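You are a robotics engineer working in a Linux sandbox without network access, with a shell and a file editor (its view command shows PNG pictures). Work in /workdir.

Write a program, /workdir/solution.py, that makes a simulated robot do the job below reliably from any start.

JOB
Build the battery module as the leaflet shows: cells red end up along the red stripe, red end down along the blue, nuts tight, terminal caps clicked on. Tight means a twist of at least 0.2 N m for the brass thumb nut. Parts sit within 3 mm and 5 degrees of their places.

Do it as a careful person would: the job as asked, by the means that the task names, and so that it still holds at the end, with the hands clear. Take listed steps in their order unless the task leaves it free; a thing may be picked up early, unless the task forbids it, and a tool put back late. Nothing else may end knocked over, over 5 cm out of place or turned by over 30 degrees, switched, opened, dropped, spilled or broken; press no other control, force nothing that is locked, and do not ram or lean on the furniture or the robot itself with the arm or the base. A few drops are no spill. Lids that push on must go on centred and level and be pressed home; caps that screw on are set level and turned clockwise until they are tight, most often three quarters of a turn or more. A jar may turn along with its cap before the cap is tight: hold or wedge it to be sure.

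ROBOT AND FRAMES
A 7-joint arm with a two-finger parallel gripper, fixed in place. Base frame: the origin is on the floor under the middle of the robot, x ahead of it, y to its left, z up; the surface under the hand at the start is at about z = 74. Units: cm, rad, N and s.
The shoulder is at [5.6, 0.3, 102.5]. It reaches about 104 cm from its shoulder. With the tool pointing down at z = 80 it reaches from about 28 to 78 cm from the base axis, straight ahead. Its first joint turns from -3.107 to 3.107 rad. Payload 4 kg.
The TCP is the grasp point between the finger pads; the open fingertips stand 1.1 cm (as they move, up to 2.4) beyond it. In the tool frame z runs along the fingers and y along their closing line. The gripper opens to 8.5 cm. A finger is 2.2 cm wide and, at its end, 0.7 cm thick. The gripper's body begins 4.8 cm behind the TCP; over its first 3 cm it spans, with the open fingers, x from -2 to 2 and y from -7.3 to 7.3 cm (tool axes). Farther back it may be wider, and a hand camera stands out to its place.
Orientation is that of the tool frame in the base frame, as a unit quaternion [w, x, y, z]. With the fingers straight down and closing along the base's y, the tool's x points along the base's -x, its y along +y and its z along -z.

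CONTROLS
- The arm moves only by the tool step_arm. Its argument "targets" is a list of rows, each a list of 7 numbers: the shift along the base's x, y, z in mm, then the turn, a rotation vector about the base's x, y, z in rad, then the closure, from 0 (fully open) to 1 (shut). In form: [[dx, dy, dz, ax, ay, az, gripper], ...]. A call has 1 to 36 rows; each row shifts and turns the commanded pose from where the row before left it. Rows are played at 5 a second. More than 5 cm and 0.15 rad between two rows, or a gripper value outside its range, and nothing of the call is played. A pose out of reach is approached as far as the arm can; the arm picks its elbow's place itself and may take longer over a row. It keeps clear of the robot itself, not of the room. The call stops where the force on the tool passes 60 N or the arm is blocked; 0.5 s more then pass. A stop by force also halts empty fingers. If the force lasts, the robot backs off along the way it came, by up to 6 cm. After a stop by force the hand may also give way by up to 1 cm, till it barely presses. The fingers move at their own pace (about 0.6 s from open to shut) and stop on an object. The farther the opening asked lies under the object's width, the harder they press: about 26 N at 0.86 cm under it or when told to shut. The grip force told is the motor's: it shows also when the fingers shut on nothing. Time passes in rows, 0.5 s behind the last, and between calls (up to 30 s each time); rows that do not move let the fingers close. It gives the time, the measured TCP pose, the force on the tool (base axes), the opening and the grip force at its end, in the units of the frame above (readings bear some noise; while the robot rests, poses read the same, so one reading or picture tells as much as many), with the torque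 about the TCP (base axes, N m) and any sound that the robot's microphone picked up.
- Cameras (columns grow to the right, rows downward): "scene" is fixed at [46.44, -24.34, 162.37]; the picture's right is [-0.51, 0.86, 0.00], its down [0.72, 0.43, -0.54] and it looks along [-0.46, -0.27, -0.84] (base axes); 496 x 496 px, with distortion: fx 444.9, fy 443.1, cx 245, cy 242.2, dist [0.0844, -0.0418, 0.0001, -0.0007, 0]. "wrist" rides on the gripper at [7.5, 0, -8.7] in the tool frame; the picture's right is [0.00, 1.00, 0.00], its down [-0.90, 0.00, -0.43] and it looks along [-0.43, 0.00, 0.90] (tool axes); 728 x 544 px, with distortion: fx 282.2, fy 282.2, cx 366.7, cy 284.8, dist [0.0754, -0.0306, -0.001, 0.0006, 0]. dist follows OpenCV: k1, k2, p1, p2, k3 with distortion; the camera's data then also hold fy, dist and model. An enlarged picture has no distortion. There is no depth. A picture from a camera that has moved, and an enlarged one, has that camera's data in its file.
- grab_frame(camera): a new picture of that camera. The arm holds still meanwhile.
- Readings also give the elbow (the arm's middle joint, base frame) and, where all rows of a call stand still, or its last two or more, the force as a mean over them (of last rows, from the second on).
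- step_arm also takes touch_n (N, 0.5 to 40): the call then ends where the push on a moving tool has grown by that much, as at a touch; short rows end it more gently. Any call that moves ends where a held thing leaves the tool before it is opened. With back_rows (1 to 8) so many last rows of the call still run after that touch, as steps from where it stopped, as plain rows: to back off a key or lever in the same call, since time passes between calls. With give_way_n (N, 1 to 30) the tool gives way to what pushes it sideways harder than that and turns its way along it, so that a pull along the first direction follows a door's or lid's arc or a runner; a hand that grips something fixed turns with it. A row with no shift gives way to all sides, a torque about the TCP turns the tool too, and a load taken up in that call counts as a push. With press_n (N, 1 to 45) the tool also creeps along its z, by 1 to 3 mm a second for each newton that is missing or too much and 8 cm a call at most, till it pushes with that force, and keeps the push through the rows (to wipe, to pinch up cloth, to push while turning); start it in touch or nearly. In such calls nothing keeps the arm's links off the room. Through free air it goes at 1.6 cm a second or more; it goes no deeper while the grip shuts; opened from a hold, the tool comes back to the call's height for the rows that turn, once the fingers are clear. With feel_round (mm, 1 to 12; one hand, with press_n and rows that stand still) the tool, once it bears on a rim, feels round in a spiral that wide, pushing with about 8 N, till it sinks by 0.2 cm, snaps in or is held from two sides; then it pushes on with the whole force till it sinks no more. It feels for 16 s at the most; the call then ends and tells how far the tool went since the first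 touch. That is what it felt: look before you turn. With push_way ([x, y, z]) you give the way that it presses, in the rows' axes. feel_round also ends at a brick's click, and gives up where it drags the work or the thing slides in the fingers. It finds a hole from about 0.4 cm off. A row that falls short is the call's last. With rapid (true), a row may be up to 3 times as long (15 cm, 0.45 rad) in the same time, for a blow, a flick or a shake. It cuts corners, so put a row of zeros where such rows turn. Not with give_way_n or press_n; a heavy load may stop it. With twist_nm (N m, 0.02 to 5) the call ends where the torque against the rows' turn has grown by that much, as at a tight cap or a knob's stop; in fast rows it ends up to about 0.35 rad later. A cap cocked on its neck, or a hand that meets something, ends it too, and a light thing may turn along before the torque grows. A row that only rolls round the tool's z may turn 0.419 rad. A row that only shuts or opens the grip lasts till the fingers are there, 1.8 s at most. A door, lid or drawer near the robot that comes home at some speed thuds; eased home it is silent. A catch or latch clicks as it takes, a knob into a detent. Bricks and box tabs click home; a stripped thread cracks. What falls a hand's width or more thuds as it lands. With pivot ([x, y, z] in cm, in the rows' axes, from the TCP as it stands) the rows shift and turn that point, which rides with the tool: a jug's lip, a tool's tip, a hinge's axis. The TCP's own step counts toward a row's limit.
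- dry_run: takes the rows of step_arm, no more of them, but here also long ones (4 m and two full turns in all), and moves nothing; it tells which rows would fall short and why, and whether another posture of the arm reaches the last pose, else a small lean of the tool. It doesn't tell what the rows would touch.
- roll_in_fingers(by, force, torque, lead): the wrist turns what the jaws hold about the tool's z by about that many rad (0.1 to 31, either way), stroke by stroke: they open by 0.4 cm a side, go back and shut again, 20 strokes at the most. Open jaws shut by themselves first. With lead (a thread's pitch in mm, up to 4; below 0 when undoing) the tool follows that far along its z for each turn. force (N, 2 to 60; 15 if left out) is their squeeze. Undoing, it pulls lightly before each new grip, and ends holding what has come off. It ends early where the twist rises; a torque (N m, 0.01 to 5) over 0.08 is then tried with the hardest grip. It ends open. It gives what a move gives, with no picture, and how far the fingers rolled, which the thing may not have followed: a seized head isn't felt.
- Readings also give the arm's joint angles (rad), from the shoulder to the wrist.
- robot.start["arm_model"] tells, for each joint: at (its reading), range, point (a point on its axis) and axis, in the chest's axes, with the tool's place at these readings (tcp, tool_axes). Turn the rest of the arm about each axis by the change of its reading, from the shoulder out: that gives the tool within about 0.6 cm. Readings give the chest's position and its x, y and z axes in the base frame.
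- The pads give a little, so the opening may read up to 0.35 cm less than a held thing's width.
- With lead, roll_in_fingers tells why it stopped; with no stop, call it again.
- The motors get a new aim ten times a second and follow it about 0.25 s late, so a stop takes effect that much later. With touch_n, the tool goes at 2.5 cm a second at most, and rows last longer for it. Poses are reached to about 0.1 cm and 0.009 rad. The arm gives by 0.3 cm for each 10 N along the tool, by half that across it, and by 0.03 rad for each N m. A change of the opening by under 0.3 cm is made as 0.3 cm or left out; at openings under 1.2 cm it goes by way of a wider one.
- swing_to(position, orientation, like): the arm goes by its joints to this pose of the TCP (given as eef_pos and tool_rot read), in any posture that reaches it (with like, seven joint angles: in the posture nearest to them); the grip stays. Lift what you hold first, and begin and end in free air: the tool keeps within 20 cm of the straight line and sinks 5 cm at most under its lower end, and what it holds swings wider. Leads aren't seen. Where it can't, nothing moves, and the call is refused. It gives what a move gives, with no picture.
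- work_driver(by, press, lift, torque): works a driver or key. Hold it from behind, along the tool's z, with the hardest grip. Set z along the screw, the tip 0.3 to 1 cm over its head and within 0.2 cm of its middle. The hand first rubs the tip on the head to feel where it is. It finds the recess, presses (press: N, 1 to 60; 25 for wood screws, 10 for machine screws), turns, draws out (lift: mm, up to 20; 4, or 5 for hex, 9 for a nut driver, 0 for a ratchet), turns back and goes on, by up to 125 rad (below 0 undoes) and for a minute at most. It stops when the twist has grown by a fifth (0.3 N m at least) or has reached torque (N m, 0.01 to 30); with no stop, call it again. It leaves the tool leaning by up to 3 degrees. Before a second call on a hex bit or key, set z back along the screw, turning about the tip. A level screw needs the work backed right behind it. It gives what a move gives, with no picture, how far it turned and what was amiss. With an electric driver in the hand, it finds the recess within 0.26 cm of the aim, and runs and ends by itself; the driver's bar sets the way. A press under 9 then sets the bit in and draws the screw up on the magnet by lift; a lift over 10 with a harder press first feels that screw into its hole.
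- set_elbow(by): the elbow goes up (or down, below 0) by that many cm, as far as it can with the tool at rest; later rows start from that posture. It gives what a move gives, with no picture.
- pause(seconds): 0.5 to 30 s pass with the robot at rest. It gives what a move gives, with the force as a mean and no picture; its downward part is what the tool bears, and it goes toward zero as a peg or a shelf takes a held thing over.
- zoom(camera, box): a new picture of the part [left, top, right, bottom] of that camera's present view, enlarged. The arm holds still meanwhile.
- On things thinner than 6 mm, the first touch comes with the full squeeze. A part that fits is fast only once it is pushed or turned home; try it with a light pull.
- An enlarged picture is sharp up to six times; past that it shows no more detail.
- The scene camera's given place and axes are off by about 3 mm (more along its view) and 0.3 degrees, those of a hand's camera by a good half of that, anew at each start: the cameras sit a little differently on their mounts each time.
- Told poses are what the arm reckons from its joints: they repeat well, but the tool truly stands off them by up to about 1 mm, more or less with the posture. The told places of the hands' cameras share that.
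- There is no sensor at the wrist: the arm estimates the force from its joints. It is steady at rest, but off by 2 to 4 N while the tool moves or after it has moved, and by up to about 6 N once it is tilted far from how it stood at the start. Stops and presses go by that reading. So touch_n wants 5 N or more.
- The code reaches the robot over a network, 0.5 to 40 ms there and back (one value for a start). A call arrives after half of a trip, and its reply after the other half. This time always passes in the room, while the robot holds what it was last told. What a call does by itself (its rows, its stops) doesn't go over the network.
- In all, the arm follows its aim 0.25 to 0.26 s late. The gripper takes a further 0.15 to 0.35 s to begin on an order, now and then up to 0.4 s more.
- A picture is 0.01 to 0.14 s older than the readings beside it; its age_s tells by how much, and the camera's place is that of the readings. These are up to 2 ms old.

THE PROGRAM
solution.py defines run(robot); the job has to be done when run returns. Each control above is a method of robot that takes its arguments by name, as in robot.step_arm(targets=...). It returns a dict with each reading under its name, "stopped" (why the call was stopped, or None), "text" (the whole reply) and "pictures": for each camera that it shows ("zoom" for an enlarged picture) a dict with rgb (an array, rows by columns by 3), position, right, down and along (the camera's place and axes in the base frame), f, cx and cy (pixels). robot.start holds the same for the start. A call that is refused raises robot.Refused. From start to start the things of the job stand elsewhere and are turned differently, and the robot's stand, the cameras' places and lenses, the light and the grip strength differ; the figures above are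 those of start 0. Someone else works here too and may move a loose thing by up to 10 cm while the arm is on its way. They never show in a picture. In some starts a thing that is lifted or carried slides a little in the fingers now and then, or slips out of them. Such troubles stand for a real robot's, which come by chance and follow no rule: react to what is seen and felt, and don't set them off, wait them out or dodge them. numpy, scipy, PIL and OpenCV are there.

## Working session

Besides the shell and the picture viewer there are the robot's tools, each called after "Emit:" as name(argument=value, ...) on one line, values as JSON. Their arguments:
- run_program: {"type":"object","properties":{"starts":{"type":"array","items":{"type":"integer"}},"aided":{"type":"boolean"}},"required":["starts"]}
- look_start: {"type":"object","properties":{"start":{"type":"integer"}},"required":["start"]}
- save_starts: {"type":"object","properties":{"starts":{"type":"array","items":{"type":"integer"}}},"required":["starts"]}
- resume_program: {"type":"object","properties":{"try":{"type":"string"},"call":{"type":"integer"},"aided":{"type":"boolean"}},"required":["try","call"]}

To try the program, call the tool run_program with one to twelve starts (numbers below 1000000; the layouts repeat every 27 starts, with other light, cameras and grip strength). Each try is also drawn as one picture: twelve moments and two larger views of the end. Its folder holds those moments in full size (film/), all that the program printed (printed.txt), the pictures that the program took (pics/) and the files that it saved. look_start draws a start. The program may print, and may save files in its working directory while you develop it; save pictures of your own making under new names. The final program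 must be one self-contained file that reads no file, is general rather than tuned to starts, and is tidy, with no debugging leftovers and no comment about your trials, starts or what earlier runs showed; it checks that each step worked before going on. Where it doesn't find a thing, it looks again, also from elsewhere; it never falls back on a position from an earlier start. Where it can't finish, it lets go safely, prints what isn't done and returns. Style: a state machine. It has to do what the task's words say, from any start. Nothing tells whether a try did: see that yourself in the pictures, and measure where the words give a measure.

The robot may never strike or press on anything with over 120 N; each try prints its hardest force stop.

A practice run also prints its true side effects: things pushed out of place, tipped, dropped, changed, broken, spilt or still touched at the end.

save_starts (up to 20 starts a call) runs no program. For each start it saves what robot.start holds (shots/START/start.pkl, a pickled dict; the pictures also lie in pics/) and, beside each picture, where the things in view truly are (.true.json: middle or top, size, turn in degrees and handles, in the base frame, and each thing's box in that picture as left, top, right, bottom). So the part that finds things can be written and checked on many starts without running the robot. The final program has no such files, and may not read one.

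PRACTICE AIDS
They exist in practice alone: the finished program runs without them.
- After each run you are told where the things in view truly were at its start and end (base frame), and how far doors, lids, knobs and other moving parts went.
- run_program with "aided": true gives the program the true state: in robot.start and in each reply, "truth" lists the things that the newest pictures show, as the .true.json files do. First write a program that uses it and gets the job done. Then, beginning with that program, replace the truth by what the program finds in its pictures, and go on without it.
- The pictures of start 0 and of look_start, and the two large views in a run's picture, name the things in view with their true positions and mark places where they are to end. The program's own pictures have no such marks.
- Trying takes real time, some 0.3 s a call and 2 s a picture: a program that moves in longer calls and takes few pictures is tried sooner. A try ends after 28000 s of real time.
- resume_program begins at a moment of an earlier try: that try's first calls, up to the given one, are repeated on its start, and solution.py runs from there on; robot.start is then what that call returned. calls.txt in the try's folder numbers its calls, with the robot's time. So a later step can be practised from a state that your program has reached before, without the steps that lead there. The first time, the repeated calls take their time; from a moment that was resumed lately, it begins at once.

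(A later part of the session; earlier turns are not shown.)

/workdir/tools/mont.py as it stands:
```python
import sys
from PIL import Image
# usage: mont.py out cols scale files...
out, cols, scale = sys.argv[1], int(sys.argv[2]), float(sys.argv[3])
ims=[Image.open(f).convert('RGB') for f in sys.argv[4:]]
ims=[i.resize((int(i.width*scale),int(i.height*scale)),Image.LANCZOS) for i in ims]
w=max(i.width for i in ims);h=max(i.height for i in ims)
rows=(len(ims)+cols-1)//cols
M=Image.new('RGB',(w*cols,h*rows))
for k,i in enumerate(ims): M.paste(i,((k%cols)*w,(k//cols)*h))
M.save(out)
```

```bash
cd /workdir; cut -c1-230 runs/010_start9/log.txt | sed -n 1,150p
```

```text
[1 0s] STATE survey 
[2 0s]   2r [0. 0. 0.]  p [19.95, -41.47, 100.54] F [0.0, 0.0, 0.1] w 8.51   
[3 1s]   swing_to  p [-2.74, -43.11, 107.99] F [-0.2, 1.1, -0.4] w 8.51   
[4 7s]   1r [ 0.025 -0.018  0.01 ]  p [-2.67, -43.11, 108.01] F [1.2, 0.5, 1.8] w 8.51   
[5 8s]    update 5 1.8s gone [] new ['leaflet[  9.2 -83.7]', 'base[  0.2 -62.5]', 'frame[-27.2 -53.2]', 'clamp[-21.7 -70.6]', 'tray[ 21.1 -56.8]', 'cell[ 26.5 -59.2]', 'cell[ 15.7 -59.3]', 'cell[ 19.4 -54.5]', 'cell[ 19.7 -43.4]',
[6 8s]   10r [28.228  3.696 -0.01 ]  p [25.55, -39.4, 108.01] F [0.9, 2.0, 0.3] w 8.51   
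[7 12s]    update 7 0.9s gone [] new ['bar[ -1.9 -49.8]'] missing {}
[7 12s] STATE calibrate 
[8 12s]   25r [-25.416 -22.971 -18.505]  p [0.19, -62.36, 89.51] F [-0.2, 2.1, 1.6] w 8.51   
[9 19s]    fit 9 base sup 0.86 sh 1.00 d [ 0.071 -0.049  0.031] r [-0.    -0.     0.003] at [  0.204 -62.419  74.036]
[11 19s]   14r [ 0.014 -0.059  0.026]  p [0.09, -62.41, 89.44] F [1.6, 1.6, -0.2] w 8.51   
[12 22s]    fit 12 base sup 0.85 sh 0.98 d [ 0.078 -0.001  0.006] r [ 0.  0. -0.] at [  0.282 -62.421  74.042]
[14 22s]   14r [ 0.192 -0.011  0.102]  p [0.27, -62.46, 89.66] F [1.2, 2.1, 0.4] w 8.51   
[15 26s]    fit 15 base sup 0.90 sh 1.00 d [-0.003  0.045  0.012] r [ 0.  0. -0.] at [  0.279 -62.376  74.053]
[16 26s]    fit 10 base sup 0.82 sh 1.00 d [-0.057  0.008  0.052] r [-0.001 -0.001  0.001] at [  0.222 -62.368  74.105]
[16 26s]    fit 13 base sup 0.84 sh 0.98 d [-0.022 -0.03   0.033] r [0.    0.002 0.001] at [  0.257 -62.406  74.087]
[16 26s]    fit 16 base sup 0.91 sh 1.00 d [-0.014 -0.005  0.032] r [-0.001  0.004  0.001] at [  0.265 -62.38   74.086]
[16 26s]    fit 10 base sup 0.82 sh 1.00 d [-0.003  0.006  0.007] r [-0.002  0.001  0.   ] at [  0.25  -62.366  74.007]
[16 26s]    fit 13 base sup 0.83 sh 0.98 d [ 0.009 -0.005 -0.012] r [-0.002  0.002  0.   ] at [  0.263 -62.378  73.987]
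[16 26s]    fit 16 base sup 0.90 sh 1.00 d [-0.013  0.005 -0.013] r [-0.001  0.001  0.   ] at [  0.241 -62.368  73.986]
[16 26s] STATE choose cooling plate
[16 26s] STATE take cooling plate
[17 26s]   9r [23.609 -4.784 -4.719]  p [23.91, -67.22, 84.86] F [1.8, 1.4, -1.9] w 8.51   
[18 29s]    update 18 0.7s gone [] new [] missing {}
[18 29s] STATE take cooling plate
[19 29s]   1r [0.048 0.128 0.   ]  p [23.95, -67.13, 84.91] F [1.2, 2.5, -0.7] w 3.0   
[20 31s]   2r [ 0.008  0.038 -3.377]  p [24.01, -67.13, 81.61] F [1.6, 0.0, 0.3] w 3.0   
[21 32s]   10r [-0.052  0.038 -4.577] {'touch_n': 9} p [23.91, -67.06, 76.96] F [2.7, 0.7, 0.0] w 3.0   
[22 34s]    fit 22 cooler sup 0.85 sh 0.92 d [-0.007  0.004  0.042] r [ 0.  0. -0.] at [ 23.951 -67.088  74.033]
[23 34s]   1r [ 0.041 -0.028  0.073]  p [23.92, -67.15, 77.1] F [1.2, 1.8, 0.2] w 3.0   
[24 35s]   1r [ 0.031  0.062 -0.067]  p [24.03, -67.09, 77.02] F [0.8, 0.2, 0.9] w 3.0   
[25 36s]   1r [-0.079  0.002  0.013]  p [23.87, -67.0, 77.03] F [-0.5, 1.1, 0.2] w 3.0   
[26 36s]   1r [ 0.081 -0.088  0.003]  p [23.96, -67.17, 77.08] F [1.7, -0.2, 0.5] w 3.0   
[27 37s]   2r [0. 0. 0.]  p [24.0, -67.15, 76.96] F [0.2, 0.5, 2.2] w 1.63   
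[28 39s]   3r [0.  0.  3.5]  p [23.95, -67.11, 80.51] F [0.9, 0.7, -2.2] w 1.63   
[28 40s] STATE bring cooling plate
[29 40s]   13r [-23.657   4.708   7.217]  p [0.26, -62.41, 87.75] F [1.1, 1.0, -2.0] w 1.63   
[30 43s]    fit 30 cooler sup 0.79 sh 0.49 d [ 0.027 -0.032 -0.021] r [-0.001  0.011  0.   ] at [  0.268 -62.387  84.844]
[30 43s]    update 30 0.8s gone [] new [] missing {}
[30 43s] STATE align cooling plate
[31 43s]   1r [ 0.018  0.016 -0.   ]  p [0.3, -62.45, 87.74] F [0.9, 0.7, -1.6] w 1.63   
[32 44s]   12r [-0.022  0.056 -5.791] {'touch_n': 9} p [0.31, -62.48, 81.98] F [3.1, 2.2, -1.1] w 1.63   
[33 47s]    fit 33 cooler sup 0.87 sh 0.49 d [-0.039  0.011  0.019] r [ 0.001 -0.002 -0.001] at [  0.263 -62.41   79.056]
[33 47s]    fit 33 base sup 0.96 sh 0.33 d [-0.056  0.013 -0.03 ] r [-0.001 -0.001  0.001] at [  0.212 -62.333  73.963]
[34 47s]   1r [-0.056  0.091 -0.042]  p [0.25, -62.28, 81.88] F [3.2, 0.4, -2.5] w 1.63   
[35 48s]   1r [ 0.004 -0.109  0.058]  p [0.28, -62.43, 81.99] F [1.1, 0.8, -1.1] w 1.63   
[36 49s]   1r [-0.026  0.041 -0.052]  p [0.22, -62.36, 81.91] F [1.7, 0.3, -0.6] w 1.63   
[37 50s]   1r [ 0.034 -0.029  0.028]  p [0.3, -62.46, 82.02] F [0.9, 1.4, -1.0] w 1.63   
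[37 50s] STATE insert cooling plate
[38 50s]   9r [ 0.     0.    -1.732] {'touch_n': 10} p [0.28, -62.41, 80.58] F [1.1, 1.4, 4.6] w 1.63   
[38 52s] STATE release cooling plate
[39 52s]   2r [0. 0. 0.]  p [0.27, -62.4, 80.58] F [0.7, -1.1, 0.6] w 2.17   
[40 54s]   3r [0.    0.    8.845]  p [0.32, -62.36, 89.15] F [1.3, 0.1, -1.8] w 2.17   
[41 55s]   1r [-0.05  -0.04   0.275]  p [0.23, -62.51, 89.35] F [1.2, 2.0, 1.2] w 2.17   
[42 56s]   2r [0. 0. 0.]  p [0.23, -62.5, 89.35] F [1.0, 2.1, 1.2] w 8.51   
[42 58s] STATE verify cooling plate
[43 58s]    update 43 1.0s gone [] new [] missing {}
[43 58s]    fit 43 cooler sup 0.83 sh 0.99 d [-0.013 -0.009 -0.01 ] r [0.    0.001 0.004] at [  0.26  -62.366  77.564]
[43 58s] STATE choose cell 1 on the blue side
[43 58s] STATE take cell 1 on the blue side
[44 58s]   8r [18.995  8.142 -2.256]  p [19.21, -54.36, 87.17] F [0.6, -0.6, -2.1] w 8.51   
[45 62s]    update 45 0.6s gone [] new [] missing {}
[45 62s] STATE take cell 1 on the blue side
[46 62s]   1r [0.013 0.07  0.   ]  p [19.26, -54.22, 87.12] F [0.3, 1.2, -0.2] w 3.19   
[47 64s]   1r [-0.037 -0.07   0.   ]  p [19.19, -54.31, 87.12] F [0.3, 1.6, -0.3] w 3.19   
[48 65s]   11r [ 0.033  0.02  -5.034] {'touch_n': 9} p [19.18, -54.34, 82.04] F [1.0, 2.8, -0.5] w 3.19   
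[49 67s]    fit 49 cell sup 0.78 sh 0.78 d [ 0.02  -0.042 -0.008] r [0. 0. 0.] at [ 19.243 -54.331  80.893]
[50 67s]   1r [0.063 0.009 0.046]  p [19.28, -54.35, 82.13] F [0.1, 1.5, -1.1] w 3.19   
[51 68s]   2r [0. 0. 0.]  p [19.25, -54.33, 82.14] F [1.2, 0.9, 0.0] w 1.79   
[52 70s]   5r [0.  0.  7.2]  p [19.21, -54.31, 89.29] F [0.4, 0.2, -2.6] w 1.79   
[52 71s] STATE bring cell 1 on the blue side
[53 71s]   10r [-23.15   -7.159   3.228]  p [-3.93, -61.44, 92.57] F [1.5, 2.5, 0.1] w 1.79   
[54 74s]    fit 54 cell sup 0.86 sh 0.84 d [ 0.002 -0.081  0.282] r [ 0.001 -0.003 -0.   ] at [ -3.849 -61.462  91.042]
[54 74s]    update 54 0.9s gone [] new [] missing {}
[54 74s] STATE align cell 1 on the blue side
[55 74s]   1r [-0.201 -0.194  0.   ]  p [-4.11, -61.62, 92.56] F [0.4, 1.3, -0.8] w 1.79   
[56 75s]   13r [-0.018 -0.018 -6.408] {'touch_n': 9} p [-4.07, -61.64, 86.15] F [1.4, 0.5, -1.4] w 1.79   
[57 78s]    fit 57 cell sup 0.77 sh 0.88 d [ 0.02   0.037 -0.032] r [-0.002  0.005 -0.   ] at [ -4.026 -61.67   84.654]
[57 78s]    fit 57 module sup 0.77 sh 0.26 d [-0.029  0.024  0.025] r [-0.    -0.     0.002] at [  0.252 -62.353  74.001]
[58 78s]   1r [ 0.064  0.188 -0.006]  p [-4.09, -61.45, 86.26] F [0.6, 3.1, -0.1] w 1.79   
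[59 79s]   1r [ 0.084 -0.002 -0.116]  p [-3.93, -61.44, 86.04] F [1.0, -0.6, -1.1] w 1.79   
[60 80s]   1r [-0.076 -0.012  0.104]  p [-4.06, -61.47, 86.16] F [1.9, 1.9, -1.6] w 1.79   
[61 81s]   1r [ 0.054  0.018 -0.016]  p [-3.92, -61.44, 86.14] F [0.5, 1.4, -0.9] w 1.79   
[61 81s] STATE insert cell 1 on the blue side
[62 81s]   16r [ 0.     0.    -3.046] {'touch_n': 10} p [-3.99, -61.52, 83.62] F [0.6, 3.5, 6.6] w 1.79   
[63 85s]   1r [0.    0.    2.524]  p [-3.95, -61.45, 85.59] F [0.2, -1.2, -0.4] w 1.79   
[64 86s]   1r [-0.04  -0.07   0.554]  p [-3.99, -61.49, 86.23] F [1.4, 1.2, -1.6] w 1.79   
[64 86s] STATE align cell 1 on the blue side
[65 86s]   1r [-0.134 -0.122  0.   ]  p [-4.12, -61.66, 86.2] F [2.7, 1.8, -1.1] w 1.79   
[66 87s]   1r [-0.004  0.048 -0.056] {'touch_n': 9} p [-4.15, -61.55, 86.13] F [0.3, -0.2, -0.8] w 1.79   
[67 88s]    fit 67 cell sup 0.77 sh 0.89 d [ 0.016  0.012 -0.002] r [ 0.001  0.003 -0.   ] at [ -4.118 -61.586  84.636]
[67 88s]    fit 67 module sup 0.82 sh 0.27 d [ 0.005 -0.021  0.037] r [-0.003  0.002 -0.002] at [  0.257 -62.375  74.038]
[68 88s]   1r [0.189 0.125 0.055]  p [-4.0, -61.46, 86.26] F [0.4, -0.5, -1.2] w 1.79   
[69 89s]   1r [ 0.039  0.035 -0.075]  p [-3.93, -61.46, 86.09] F [-1.0, 0.5, -0.1] w 1.79   
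[70 90s]   1r [-0.031  0.035  0.095]  p [-3.97, -61.43, 86.23] F [-0.4, 1.1, -0.8] w 1.79   
[71 90s]   1r [ 0.009  0.005 -0.045]  p [-3.96, -61.39, 86.23] F [0.3, 0.5, -1.2] w 1.79   
[71 91s] STATE insert cell 1 on the blue side
[72 91s]   16r [ 0.     0.    -3.095] {'touch_n': 10} p [-3.98, -61.41, 83.63] F [1.1, -0.3, 7.6] w 1.79   
[73 95s]   1r [0.    0.    2.555]  p [-3.89, -61.33, 85.56] F [-0.2, 0.9, -1.4] w 1.79   
[74 95s]   1r [-0.09  -0.08   0.625]  p [-4.05, -61.45, 86.29] F [0.9, 0.6, -0.1] w 1.79   
[74 96s] STATE align cell 1 on the blue side
[75 96s]   1r [-0.03  -0.135  0.001]  p [-4.13, -61.55, 86.22] F [0.3, 1.8, 0.2] w 1.79   
[76 97s]   1r [ 0.05  -0.036 -0.034] {'touch_n': 9} p [-4.02, -61.62, 86.26] F [0.7, -0.4, -0.7] w 1.79   
[77 98s]    fit 77 cell sup 0.70 sh 0.91 d [-0.031  0.012  0.049] r [-0.002  0.04   0.   ] at [ -4.006 -61.599  84.716]
[77 98s]    fit 77 module sup 0.81 sh 0.27 d [-0.015 -0.015  0.028] r [-0.001  0.    -0.   ] at [  0.243 -62.39   74.066]
[78 98s]   1r [0.045 0.084 0.001]  p [-3.98, -61.56, 86.34] F [1.7, -0.6, -1.1] w 1.79   
[79 98s]   1r [ 0.005  0.024 -0.079]  p [-3.95, -61.54, 86.12] F [-0.5, 2.2, 0.2] w 1.79   
[80 99s]   1r [-0.025  0.004  0.141]  p [-3.95, -61.55, 86.39] F [1.6, 1.4, -0.2] w 1.79   
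[81 100s]   1r [-0.025  0.014 -0.129]  p [-4.0, -61.53, 86.21] F [3.3, 1.3, -1.9] w 1.79   
[82 100s]    fit 82 cell sup 0.68 sh 0.91 d [-0.027  0.004  0.034] r [-0.003  0.001  0.   ] at [ -3.967 -61.418  84.636]
[82 100s]    fit 82 module sup 0.84 sh 0.29 d [-0.01   0.024 -0.059] r [-0.002  0.001 -0.   ] at [  0.233 -62.367  74.007]
[83 100s]   1r [0.025 0.009 0.028]  p [-4.03, -61.51, 86.2] F [1.0, 0.6, 0.0] w 1.79   
[84 101s]   1r [ 0.055 -0.011  0.038]  p [-3.94, -61.57, 86.3] F [1.6, 0.7, -1.7] w 1.79   
[85 102s]   1r [-0.035  0.049 -0.062]  p [-3.99, -61.5, 86.16] F [2.0, 1.4, -1.2] w 1.79   
[86 103s]   1r [ 0.015 -0.021  0.078]  p [-4.0, -61.48, 86.28] F [2.6, 1.5, -0.8] w 1.79   
[86 103s] STATE insert cell 1 on the blue side
[87 103s]   16r [ 0.     0.    -3.091] {'touch_n': 10} p [-3.95, -61.55, 83.62] F [0.7, 0.9, 5.1] w 1.79   
[88 107s]   1r [0.    0.    2.619]  p [-3.94, -61.47, 85.84] F [0.2, -0.3, -2.3] w 1.79   
[89 108s]   1r [-0.01  -0.08   0.399]  p [-3.99, -61.6, 86.29] F [0.3, 1.6, 0.4] w 1.79   
[89 108s] STATE align cell 1 on the blue side
[90 108s]   1r [-0.104 -0.082  0.001]  p [-4.09, -61.67, 86.27] F [1.4, 0.7, 0.5] w 1.79   
[91 109s]   1r [-0.004 -0.012 -0.03 ] {'touch_n': 9} p [-4.05, -61.68, 86.23] F [1.5, 1.8, -0.4] w 1.79   
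[92 110s]    fit 92 cell sup 0.69 sh 0.88 d [ 0.02  -0.03  -0.023] r [-0.002 -0.     0.   ] at [ -3.993 -61.606  84.677]
[92 110s]    fit 92 module sup 0.84 sh 0.27 d [ 0.008 -0.019  0.006] r [-0.001  0.001  0.   ] at [  0.241 -62.386  74.013]
[93 110s]   1r [ 0.063  0.173 -0.005]  p [-3.94, -61.51, 86.31] F [1.2, 2.1, -2.0] w 1.79   
[94 111s]   1r [-0.047  0.003 -0.085]  p [-4.08, -61.43, 86.19] F [1.6, 0.2, -0.6] w 1.79   
[95 111s]   1r [ 0.093 -0.077  0.035]  p [-3.98, -61.6, 86.16] F [0.3, 0.4, -0.3] w 1.79   
[96 112s]   1r [-0.007  0.093  0.065]  p [-3.97, -61.46, 86.31] F [0.3, 1.7, -1.7] w 1.79   
[96 113s] STATE insert cell 1 on the blue side
[97 113s]   16r [ 0.     0.    -3.134] {'touch_n': 10} p [-3.96, -61.54, 83.61] F [0.7, 0.6, 0.4] w 1.79 stopped in row 16: the force on the tool changed by as much as was asked; the commanded pose now lies on the r  
[98 117s]   1r [0.    0.    2.616]  p [-3.94, -61.51, 86.18] F [2.0, 0.5, -0.7] w 1.79   
[98 118s] STATE align cell 1 on the blue side
[99 118s]   1r [-0.166 -0.157  0.047]  p [-4.15, -61.6, 86.24] F [0.6, 0.7, -1.1] w 1.79   
[100 118s]   1r [ 0.044 -0.067 -0.013] {'touch_n': 9} p [-4.07, -61.76, 86.16] F [0.8, 2.0, -0.2] w 1.79   
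[101 119s]    fit 101 cell sup 0.70 sh 0.89 d [-0.085  0.021  0.061] r [ 0.001  0.003 -0.   ] at [ -4.028 -61.595  84.549]
[101 119s]    fit 101 module sup 0.85 sh 0.26 d [ 0.015  0.021 -0.013] r [-0.  0. -0.] at [  0.257 -62.364  74.   ]
[102 119s]   1r [0.112 0.186 0.11 ]  p [-4.0, -61.53, 86.32] F [1.2, 0.4, -1.7] w 1.79   
[103 120s]   1r [ 0.042 -0.044 -0.05 ]  p [-3.95, -61.55, 86.38] F [1.1, 1.6, -1.1] w 1.79   
[104 121s]   1r [-0.008 -0.024 -0.11 ]  p [-3.96, -61.55, 86.21] F [0.2, 2.1, -1.0] w 1.79   
[105 121s]   1r [ 0.002 -0.024  0.06 ]  p [-3.96, -61.58, 86.33] F [0.5, -1.0, -1.0] w 1.79   
[105 122s] STATE insert cell 1 on the blue side
[106 122s]   16r [ 0.     0.    -3.109] {'touch_n': 10} p [-3.97, -61.6, 83.62] F [1.7, 1.2, 6.1] w 1.79   
[106 126s] STATE release cell 1 on the blue side
[107 126s]   2r [0. 0. 0.]  p [-3.97, -61.59, 83.63] F [1.6, -0.8, 0.4] w 2.39   
[108 128s]   2r [0.    0.    5.814]  p [-3.97, -61.58, 89.04] F [2.4, 0.2, -1.6] w 2.39   
[109 129s]   1r [ 0.    -0.01   0.404]  p [-3.98, -61.62, 89.46] F [1.1, -0.1, -0.1] w 2.39   
[110 129s]   2r [0. 0. 0.]  p [-3.97, -61.62, 89.44] F [1.1, 0.2, -0.2] w 8.51   
[110 131s] STATE verify cell 1 on the blue side
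[111 131s]    update 111 1.0s gone [] new [] missing {}
[111 131s]    fit 111 cell sup 0.81 sh 0.75 d [-0.022 -0.082  0.233] r [-0.007 -0.003  0.   ] at [ -3.953 -61.553  82.044]
```

View /workdir/runs/010_start9/film.png

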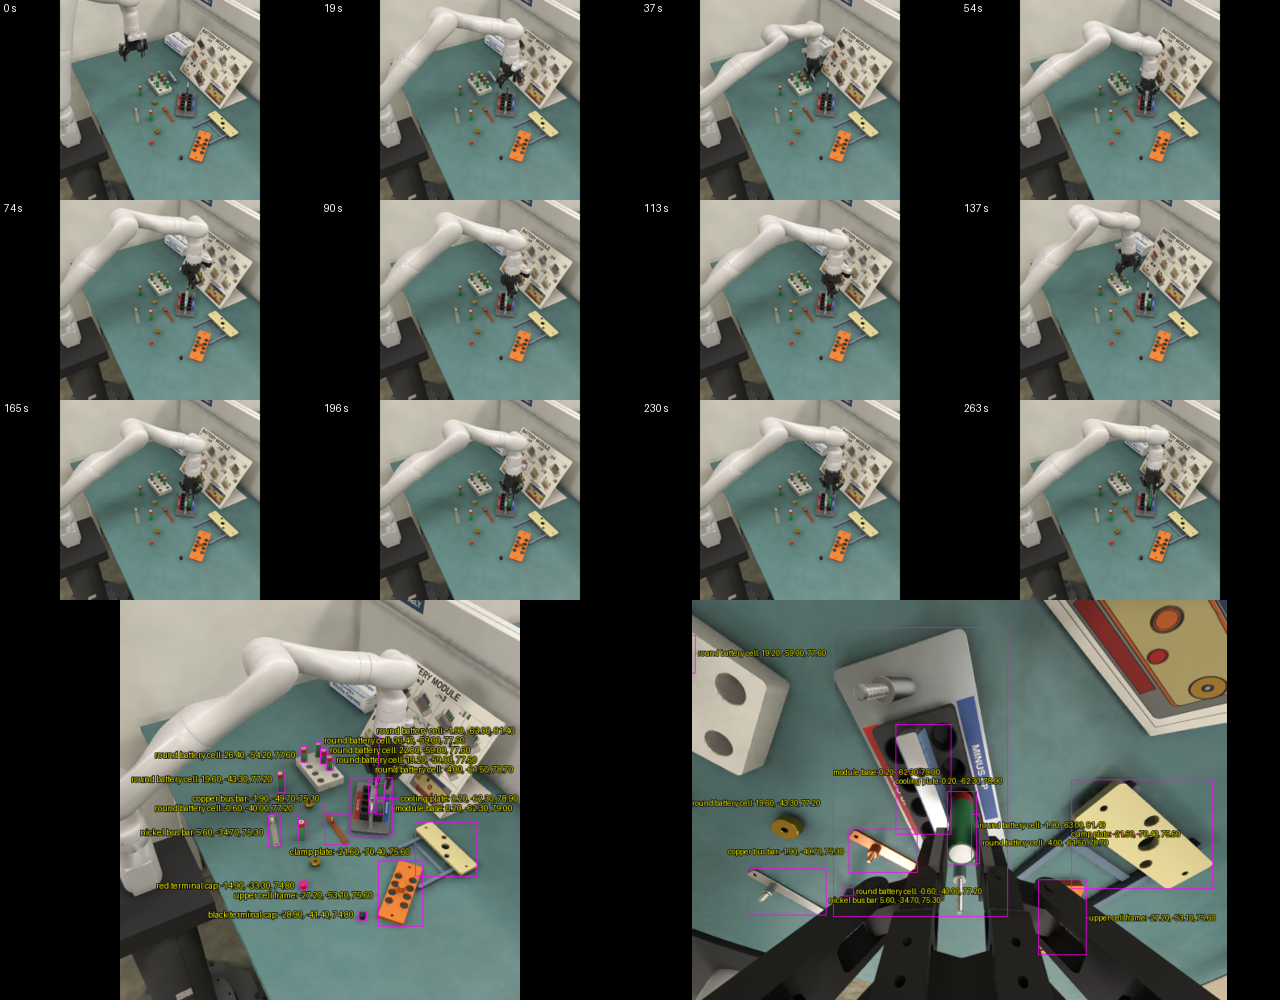

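```bash
cd /workdir; ls runs/010_start9 | tr '\n' ' ' | cut -c1-900; echo; for s in 9 7 0; do echo == $s; grep -E "fit .* cell|touch_n': 10|STATE (take|bring|rel|ver)|PRINT| 2r \[0. 0. 0.\]" runs/010_start$s/log.txt | cut -c1-170 | awk 'NR>5' | head -34; done
```

```text
calls.txt film film.png log.txt pics printed.txt snap0016.pkl snap0043.pkl snap0111.pkl solution.py state.pkl v0005.jpg v0007.jpg v0009.jpg v0010.jpg v0012.jpg v0013.jpg v0015.jpg v0016.jpg v0018.jpg v0022.jpg v0030.jpg v0033.jpg v0043.jpg v0045.jpg v0049.jpg v0054.jpg v0057.jpg v0067.jpg v0077.jpg v0082.jpg v0092.jpg v0101.jpg v0111.jpg v0113.jpg v0117.jpg v0123.jpg v0126.jpg v0131.jpg v0140.jpg v0149.jpg v0154.jpg v0164.jpg v0168.jpg v0175.jpg v0184.jpg v0194.jpg v0199.jpg v0208.jpg v0217.jpg v0227.jpg v0233.jpg 

== 9
[38 50s]   9r [ 0.     0.    -1.732] {'touch_n': 10} p [0.28, -62.41, 80.58] F [1.1, 1.4, 4.6] w 1.63   
[38 52s] STATE release cooling plate
[39 52s]   2r [0. 0. 0.]  p [0.27, -62.4, 80.58] F [0.7, -1.1, 0.6] w 2.17   
[42 56s]   2r [0. 0. 0.]  p [0.23, -62.5, 89.35] F [1.0, 2.1, 1.2] w 8.51   
[42 58s] STATE verify cooling plate
[43 58s] STATE take cell 1 on the blue side
[45 62s] STATE take cell 1 on the blue side
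[49 67s]    fit 49 cell sup 0.78 sh 0.78 d [ 0.02  -0.042 -0.008] r [0. 0. 0.] at [ 19.243 -54.331  80.893]
[51 68s]   2r [0. 0. 0.]  p [19.25, -54.33, 82.14] F [1.2, 0.9, 0.0] w 1.79   
[52 71s] STATE bring cell 1 on the blue side
[54 74s]    fit 54 cell sup 0.86 sh 0.84 d [ 0.002 -0.081  0.282] r [ 0.001 -0.003 -0.   ] at [ -3.849 -61.462  91.042]
[57 78s]    fit 57 cell sup 0.77 sh 0.88 d [ 0.02   0.037 -0.032] r [-0.002  0.005 -0.   ] at [ -4.026 -61.67   84.654]
[62 81s]   16r [ 0.     0.    -3.046] {'touch_n': 10} p [-3.99, -61.52, 83.62] F [0.6, 3.5, 6.6] w 1.79   
[67 88s]    fit 67 cell sup 0.77 sh 0.89 d [ 0.016  0.012 -0.002] r [ 0.001  0.003 -0.   ] at [ -4.118 -61.586  84.636]
[72 91s]   16r [ 0.     0.    -3.095] {'touch_n': 10} p [-3.98, -61.41, 83.63] F [1.1, -0.3, 7.6] w 1.79   
[77 98s]    fit 77 cell sup 0.70 sh 0.91 d [-0.031  0.012  0.049] r [-0.002  0.04   0.   ] at [ -4.006 -61.599  84.716]
[82 100s]    fit 82 cell sup 0.68 sh 0.91 d [-0.027  0.004  0.034] r [-0.003  0.001  0.   ] at [ -3.967 -61.418  84.636]
[87 103s]   16r [ 0.     0.    -3.091] {'touch_n': 10} p [-3.95, -61.55, 83.62] F [0.7, 0.9, 5.1] w 1.79   
[92 110s]    fit 92 cell sup 0.69 sh 0.88 d [ 0.02  -0.03  -0.023] r [-0.002 -0.     0.   ] at [ -3.993 -61.606  84.677]
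[97 113s]   16r [ 0.     0.    -3.134] {'touch_n': 10} p [-3.96, -61.54, 83.61] F [0.7, 0.6, 0.4] w 1.79 stopped in row 16: the force on the tool changed by as much as wa
[101 119s]    fit 101 cell sup 0.70 sh 0.89 d [-0.085  0.021  0.061] r [ 0.001  0.003 -0.   ] at [ -4.028 -61.595  84.549]
[106 122s]   16r [ 0.     0.    -3.109] {'touch_n': 10} p [-3.97, -61.6, 83.62] F [1.7, 1.2, 6.1] w 1.79   
[106 126s] STATE release cell 1 on the blue side
[107 126s]   2r [0. 0. 0.]  p [-3.97, -61.59, 83.63] F [1.6, -0.8, 0.4] w 2.39   
[110 129s]   2r [0. 0. 0.]  p [-3.97, -61.62, 89.44] F [1.1, 0.2, -0.2] w 8.51   
[110 131s] STATE verify cell 1 on the blue side
[111 131s]    fit 111 cell sup 0.81 sh 0.75 d [-0.022 -0.082  0.233] r [-0.007 -0.003  0.   ] at [ -3.953 -61.553  82.044]
[111 131s] STATE take cell 2 on the blue side
[113 137s] STATE take cell 2 on the blue side
[117 142s]    fit 117 cell sup 0.71 sh 0.77 d [-0.015  0.043  0.004] r [-0.  0. -0.] at [ 15.66  -59.09   80.888]
[120 144s]   2r [0. 0. 0.]  p [15.7, -59.11, 82.1] F [1.3, 0.9, 0.7] w 1.82   
[121 146s] STATE bring cell 2 on the blue side
[123 150s]    fit 123 cell sup 0.80 sh 0.82 d [-0.035 -0.038  0.03 ] r [ 0.007  0.001 -0.   ] at [ -1.71  -62.982  91.238]
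[126 156s]    fit 126 cell sup 0.59 sh 0.82 d [ 0.06   0.025 -0.137] r [-0.001 -0.002 -0.   ] at [ -1.906 -63.246  84.795]
== 7
[25 40s] STATE take cooling plate
[27 49s] STATE take cooling plate
[34 56s]   2r [0. 0. 0.]  p [56.01, 18.27, 77.34] F [2.0, -1.8, -0.7] w 1.63   
[35 59s] STATE bring cooling plate
[45 72s]   9r [ 0.     0.    -1.789] {'touch_n': 10} p [64.91, -14.81, 81.22] F [-0.9, 0.1, 5.2] w 1.63   
[45 75s] STATE release cooling plate
[46 75s]   2r [0. 0. 0.]  p [64.89, -14.82, 81.19] F [0.3, -0.2, 0.0] w 2.16   
[49 79s]   2r [0. 0. 0.]  p [64.92, -14.9, 89.68] F [0.6, -1.8, -1.1] w 8.51   
[49 81s] STATE verify cooling plate
[50 81s] STATE take cell 1 on the blue side
[52 86s] STATE take cell 1 on the blue side
[56 91s]    fit 56 cell sup 0.69 sh 0.76 d [ 0.025 -0.059  0.008] r [-0. -0. -0.] at [64.449 10.335 80.915]
[59 92s]   2r [0. 0. 0.]  p [64.45, 10.34, 82.06] F [0.8, -0.4, 1.7] w 1.84   
[60 95s] STATE bring cell 1 on the blue side
[62 99s]    fit 62 cell sup 0.75 sh 0.77 d [-0.262 -0.088  0.366] r [ 0.03   0.044 -0.   ] at [ 61.919 -17.472  90.869]
[65 104s]    fit 65 cell sup 0.71 sh 0.81 d [ 0.159  0.129 -0.264] r [ 0.019 -0.012 -0.   ] at [ 62.534 -17.959  84.892]
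[70 107s]    fit 70 cell sup 0.66 sh 0.82 d [ 0.01  -0.014 -0.   ] r [-0.001  0.086  0.   ] at [ 62.004 -17.594  84.44 ]
[75 110s]    fit 75 cell sup 0.62 sh 0.91 d [ 0.129 -0.046  0.261] r [-0.004  0.036  0.   ] at [ 62.237 -17.598  84.385]
[80 113s]   16r [ 0.     0.    -3.086] {'touch_n': 10} p [62.54, -17.64, 86.02] F [3.1, -0.1, 0.6] w 1.84 stopped in row 6: the force on the tool changed by as much as wa
[84 117s]    fit 84 cell sup 0.67 sh 0.94 d [-0.029  0.016  0.147] r [-0.006 -0.03   0.   ] at [ 62.115 -17.917  84.512]
[89 120s]    fit 89 cell sup 0.70 sh 0.99 d [-0.008 -0.017  0.264] r [-0.006 -0.01   0.   ] at [ 62.122 -17.554  84.522]
[94 123s]   16r [ 0.     0.    -3.125] {'touch_n': 10} p [62.51, -17.63, 83.95] F [0.7, -0.8, 8.0] w 1.84   
[99 129s]    fit 99 cell sup 0.70 sh 0.98 d [-0.052 -0.006  0.026] r [-0.008  0.007  0.   ] at [ 62.15  -17.81   84.781]
[104 132s]   15r [ 0.     0.    -2.992] {'touch_n': 10} p [62.58, -17.7, 83.95] F [0.1, -0.8, 7.1] w 1.84   
[109 139s]    fit 109 cell sup 0.72 sh 0.98 d [0.002 0.003 0.015] r [-0.005  0.015  0.   ] at [ 62.156 -17.801  84.594]
[114 142s]   16r [ 0.     0.    -3.032] {'touch_n': 10} p [62.53, -17.65, 83.93] F [-0.7, 0.1, 6.4] w 1.84   
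[114 146s] STATE release cell 1 on the blue side
[115 146s]   2r [0. 0. 0.]  p [62.52, -17.65, 83.94] F [0.3, -0.2, 0.4] w 2.32   
[118 149s]   2r [0. 0. 0.]  p [62.49, -17.66, 89.49] F [1.8, -0.9, -0.8] w 8.51   
[118 151s] STATE verify cell 1 on the blue side
[119 151s]    fit 119 cell sup 0.78 sh 0.75 d [ 0.03  -0.033  0.295] r [-0.001 -0.006  0.   ] at [ 62.206 -17.608  82.107]
[119 151s] STATE take cell 2 on the blue side
[121 156s] STATE take cell 2 on the blue side
[125 161s]    fit 125 cell sup 0.80 sh 0.77 d [-0.009 -0.038  0.003] r [ 0.  0. -0.] at [61.475 15.589 80.894]
== 0
[36 53s]   2r [0. 0. 0.]  p [6.45, -32.79, 77.04] F [1.1, 0.1, -1.0] w 1.64   
[37 56s] STATE bring cooling plate
[47 66s]   9r [ 0.     0.    -1.669] {'touch_n': 10} p [6.63, -64.39, 80.62] F [0.6, 1.4, 3.7] w 1.64   
[47 69s] STATE release cooling plate
[48 69s]   2r [0. 0. 0.]  p [6.63, -64.39, 80.62] F [0.3, -0.1, -0.8] w 2.16   
[51 72s]   2r [0. 0. 0.]  p [6.66, -64.42, 89.37] F [-1.3, 0.5, -1.4] w 8.52   
[51 74s] STATE verify cooling plate
[52 74s] STATE take cell 1 on the blue side
[54 81s] STATE take cell 1 on the blue side
[56 87s] STATE take cell 1 on the blue side
[60 93s]    fit 60 cell sup 0.69 sh 0.78 d [-0.033 -0.007  0.001] r [-0.  0. -0.] at [ 25.641 -61.832  80.904]
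[62 94s]   2r [0. 0. 0.]  p [25.66, -61.84, 82.13] F [-0.3, 0.5, -1.5] w 1.8   
[63 96s] STATE bring cell 1 on the blue side
[65 100s]    fit 65 cell sup 0.79 sh 0.81 d [ 0.049 -0.008 -0.124] r [ 0.001 -0.006 -0.   ] at [  2.712 -65.568  91.437]
[68 105s]    fit 68 cell sup 0.68 sh 0.81 d [ 0.106  0.046 -0.2  ] r [ 0.  0. -0.] at [  2.757 -65.858  84.958]
[73 108s]    fit 73 cell sup 0.69 sh 0.81 d [-0.022 -0.04   0.012] r [-0.     0.014 -0.   ] at [  2.657 -65.4    84.596]
[78 111s]   16r [ 0.     0.    -3.094] {'touch_n': 10} p [2.63, -65.44, 83.27] F [1.0, 0.3, 0.7] w 1.8 stopped in row 16: the force on the tool changed by as much as was 
[82 117s]    fit 82 cell sup 0.67 sh 0.76 d [ 0.008 -0.034 -0.123] r [ 0.005  0.038 -0.   ] at [  2.573 -65.702  84.757]
[87 120s]    fit 87 cell sup 0.67 sh 0.81 d [-0.043  0.054  0.097] r [-0.003  0.033  0.   ] at [  2.587 -65.394  84.609]
[92 123s]   16r [ 0.     0.    -3.048] {'touch_n': 10} p [2.69, -65.54, 83.25] F [-0.4, -1.9, 0.5] w 1.8 stopped in row 16: the force on the tool changed by as much as wa
[96 129s]    fit 96 cell sup 0.70 sh 0.79 d [-0.     0.012 -0.031] r [-0.002  0.05   0.   ] at [  2.604 -65.702  84.74 ]
[101 132s]    fit 101 cell sup 0.72 sh 0.79 d [-0.017 -0.     0.065] r [ 0.     0.028 -0.   ] at [  2.68  -65.37   84.581]
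[106 135s]   16r [ 0.     0.    -3.048] {'touch_n': 10} p [2.71, -65.65, 83.24] F [0.1, -1.4, 6.9] w 1.8   
[111 142s]    fit 111 cell sup 0.75 sh 0.80 d [-0.009 -0.021 -0.022] r [-0.003  0.045  0.   ] at [  2.662 -65.647  84.767]
[116 145s]    fit 116 cell sup 0.71 sh 0.81 d [-0.094 -0.012  0.208] r [-0.002  0.036  0.   ] at [  2.76  -65.254  84.471]
[121 148s]   15r [ 0.     0.    -2.864] {'touch_n': 10} p [2.71, -65.68, 83.38] F [0.5, -2.7, 6.6] w 1.8   
[127 156s]    fit 127 cell sup 0.39 sh 0.78 d [-0.064  0.037  0.2  ] r [ 0.043  0.063 -0.002] at [  2.691 -64.171  84.318]
[127 156s] PRINT Setback in align: the part was not seen in the fingers
[127 156s] PRINT Setback in recover: still holding
[127 156s] PRINT Setback in recover: still holding
[127 156s] PRINT Setback in recover: still holding
[127 156s] PRINT Setback in recover: still holding
[127 156s] PRINT Setback in recover: still holding
[127 156s] PRINT Setback in recover: still holding
```

```bash
cd /workdir; python tools/mont.py out/m.png 3 0.6 runs/010_start9/v0057.jpg runs/010_start9/v0126.jpg runs/010_start7/v0065.jpg runs/010_start7/v0070.jpg runs/010_start0/v0068.jpg runs/010_start0/v0127.jpg; cat src/30_vision.py | sed -n '/^def edges_in_sight/,$p'
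```

```text
def edges_in_sight(view, shape, T, blockers):
    edges = shape.edges_from(carry(inverse(T), view.eye))
    edges = edges[~shape.solids.moved(T).crossed(carry(T, edges[:, :3]), view.eye)]
    points = carry(T, edges[:, :3])
    seen = view.lookup(view.valid, view.project(points)) & ~(blockers + view.hand).crossed(points, view.eye)
    return edges[seen], edges[seen, 6].sum() / max(edges[:, 6].sum(), 1e-6)


def edge_profiles(view, pixels, normals, reach):
    """Strength of the picture's edges across each model edge, at offsets up to reach."""
    step = max(0.5, reach / 24)
    lag = max(1, int(round(0.75 / step)))
    offsets = np.arange(-int(reach / step) - lag, int(reach / step) + lag + 1) * step
    lines = pixels[:, None] + offsets[:, None] * normals[:, None]
    along = normals[:, None, ::-1] * (1, -1)
    colours = np.mean([cv2.remap(view.smooth, (lines + k * along).astype(np.float32), None, cv2.INTER_LINEAR,
                                 borderMode=cv2.BORDER_REPLICATE) for k in (-1.5, 0, 1.5)], axis=0)
    change = np.linalg.norm(colours[:, 2 * lag:] - colours[:, :-2 * lag], axis=2)
    level = colours.mean((1, 2))[:, None]
    return offsets[lag:-lag], change / (level + 40)


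def edge_peaks(offsets, strength):
    """Offset and merit (0 to 1) of every peak in the profiles."""
    before, here, after = strength[:, :-2], strength[:, 1:-1], strength[:, 2:]
    part = 0.5 * (before - after) / np.minimum(before - 2 * here + after, -1e-9)
    merit = here ** 2 / (here ** 2 + 0.07 ** 2) * (here >= before) * (here > after)
    merit *= np.sqrt(here / (strength.max(1, keepdims=True) + 1e-9))
    return offsets[1:-1] + np.clip(part, -1, 1) * (offsets[1] - offsets[0]), merit


def best_jump(offsets, strength, slopes, weights, sigma):
    """The delta that brings most edges onto edges of the picture, by a shrinking random search."""
    merit = (strength ** 2 / (strength ** 2 + 0.2 ** 2)).astype(np.float32)
    step, rows = offsets[1] - offsets[0], np.arange(len(strength))
    mean, scatter = np.zeros(6), sigma.copy()
    for count, blur in ((1500, 2.5), (500, 2.0), (300, 1.2), (200, 0.8)):
        soft = cv2.GaussianBlur(merit, (15, 1), blur)
        deltas = mean + scatter * RANDOM.standard_normal((count, 6))
        columns = np.clip(np.rint((deltas @ slopes.T - offsets[0]) / step).astype(int), 0, len(offsets) - 1)
        scores = soft[rows, columns] @ weights / weights.sum() - 0.002 * ((deltas / sigma) ** 2).sum(1)
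        best = deltas[np.argsort(-scores)[:8]]
        mean, scatter = best[:3].mean(0), 0.7 * best.std(0) + 0.1 * scatter
    return mean


def fit_edges(view, shape, start, sigma, blockers=Solids(), pivot=None, axes=np.eye(3)):
    """Fits a shape's edges to the picture. sigma tells how uncertain the start is in each delta."""
    sigma = np.maximum(sigma, 1e-4)
    pivot = carry(start, shape.edges[:, :3].mean(0)) if pivot is None else pivot
    delta = np.zeros(6)
    for reach in (None, 7.0, 4.0, 3.0):
        T = nudged(start, delta, pivot, axes)[0]
        edges, share = edges_in_sight(view, shape, T, blockers)
        if len(edges) < 12:
            return Fit(start)
        points, weights = carry(T, edges[:, :3]), edges[:, 6]
        pixels = view.project(points)
        normals = unit(view.project(points + 0.01 * edges[:, 3:6] @ T[:3, :3].T) - pixels)[:, ::-1] * (-1, 1)
        probes = nudged(start, delta + 1e-3 * np.eye(6), pivot, axes)
        slopes = np.column_stack([((view.project(carry(probe, edges[:, :3])) - pixels) * normals).sum(1) * 1e3
                                  for probe in probes])
        if reach is None:
            reach = 2.5 * np.percentile(np.linalg.norm(slopes * sigma, axis=1), 80)
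            if reach > 3:
                delta = best_jump(*edge_profiles(view, pixels, normals, min(reach + 2, 150)), slopes, weights, sigma)
            continue
        peaks, merit = edge_peaks(*edge_profiles(view, pixels, normals, reach))
        step = np.zeros(6)
        for width in np.linspace(reach / 2.5, reach / 4, 4):
            belief = merit * np.exp(-0.5 * ((peaks - (slopes @ step)[:, None]) / width) ** 2)
            total = belief.sum(1)
            aim, trust = (belief * peaks).sum(1) / (total + 1e-9), weights * total / (total + 0.15)
            weighted = slopes * (trust * min(1.0, 40 / weights.sum()) / 0.2)[:, None]
            step = np.linalg.solve(weighted.T @ slopes + np.diag(sigma ** -2.0), weighted.T @ aim - delta / sigma ** 2)
        delta = delta + step
    near = (merit * (np.abs(peaks - (slopes @ step)[:, None]) < 1.3)).max(1)
    return Fit(nudged(start, delta, pivot, axes)[0], float(near @ weights / weights.sum()), share,
               (edges[:, :3], pixels + aim[:, None] * normals, normals, trust))


def calibrate(views, fits, table):
    """The wrist camera's offset from its told place, and the pose of the standing thing that all views show."""
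    start = at(*fits[0].pose[:2, 3], table, yaw_of(fits[0].pose))
    sigma = np.array([0.25, 0.25, 0.25, 0.004, 0.004, 0.004, 5, 5, 0.02, 0.002, 0.002, 1])

    def unpack(x):
        return pose(x[:3], turn(x[3:6])), nudged(start, x[6:], start[:3, 3], np.eye(3))[0]

    def misfit(x):
        correction, T = unpack(x)
        errors = [x / sigma]
        for view, fit in zip(views, fits):
            points, pixels, normals, trust = fit.matches
            view.pose = view.told @ correction
            errors.append(((view.project(carry(T, points)) - pixels) * normals).sum(1) * np.sqrt(trust) * 0.6)
        return np.concatenate(errors)

    return unpack(least_squares(misfit, np.zeros(12), x_scale=sigma, loss='soft_l1').x)
```

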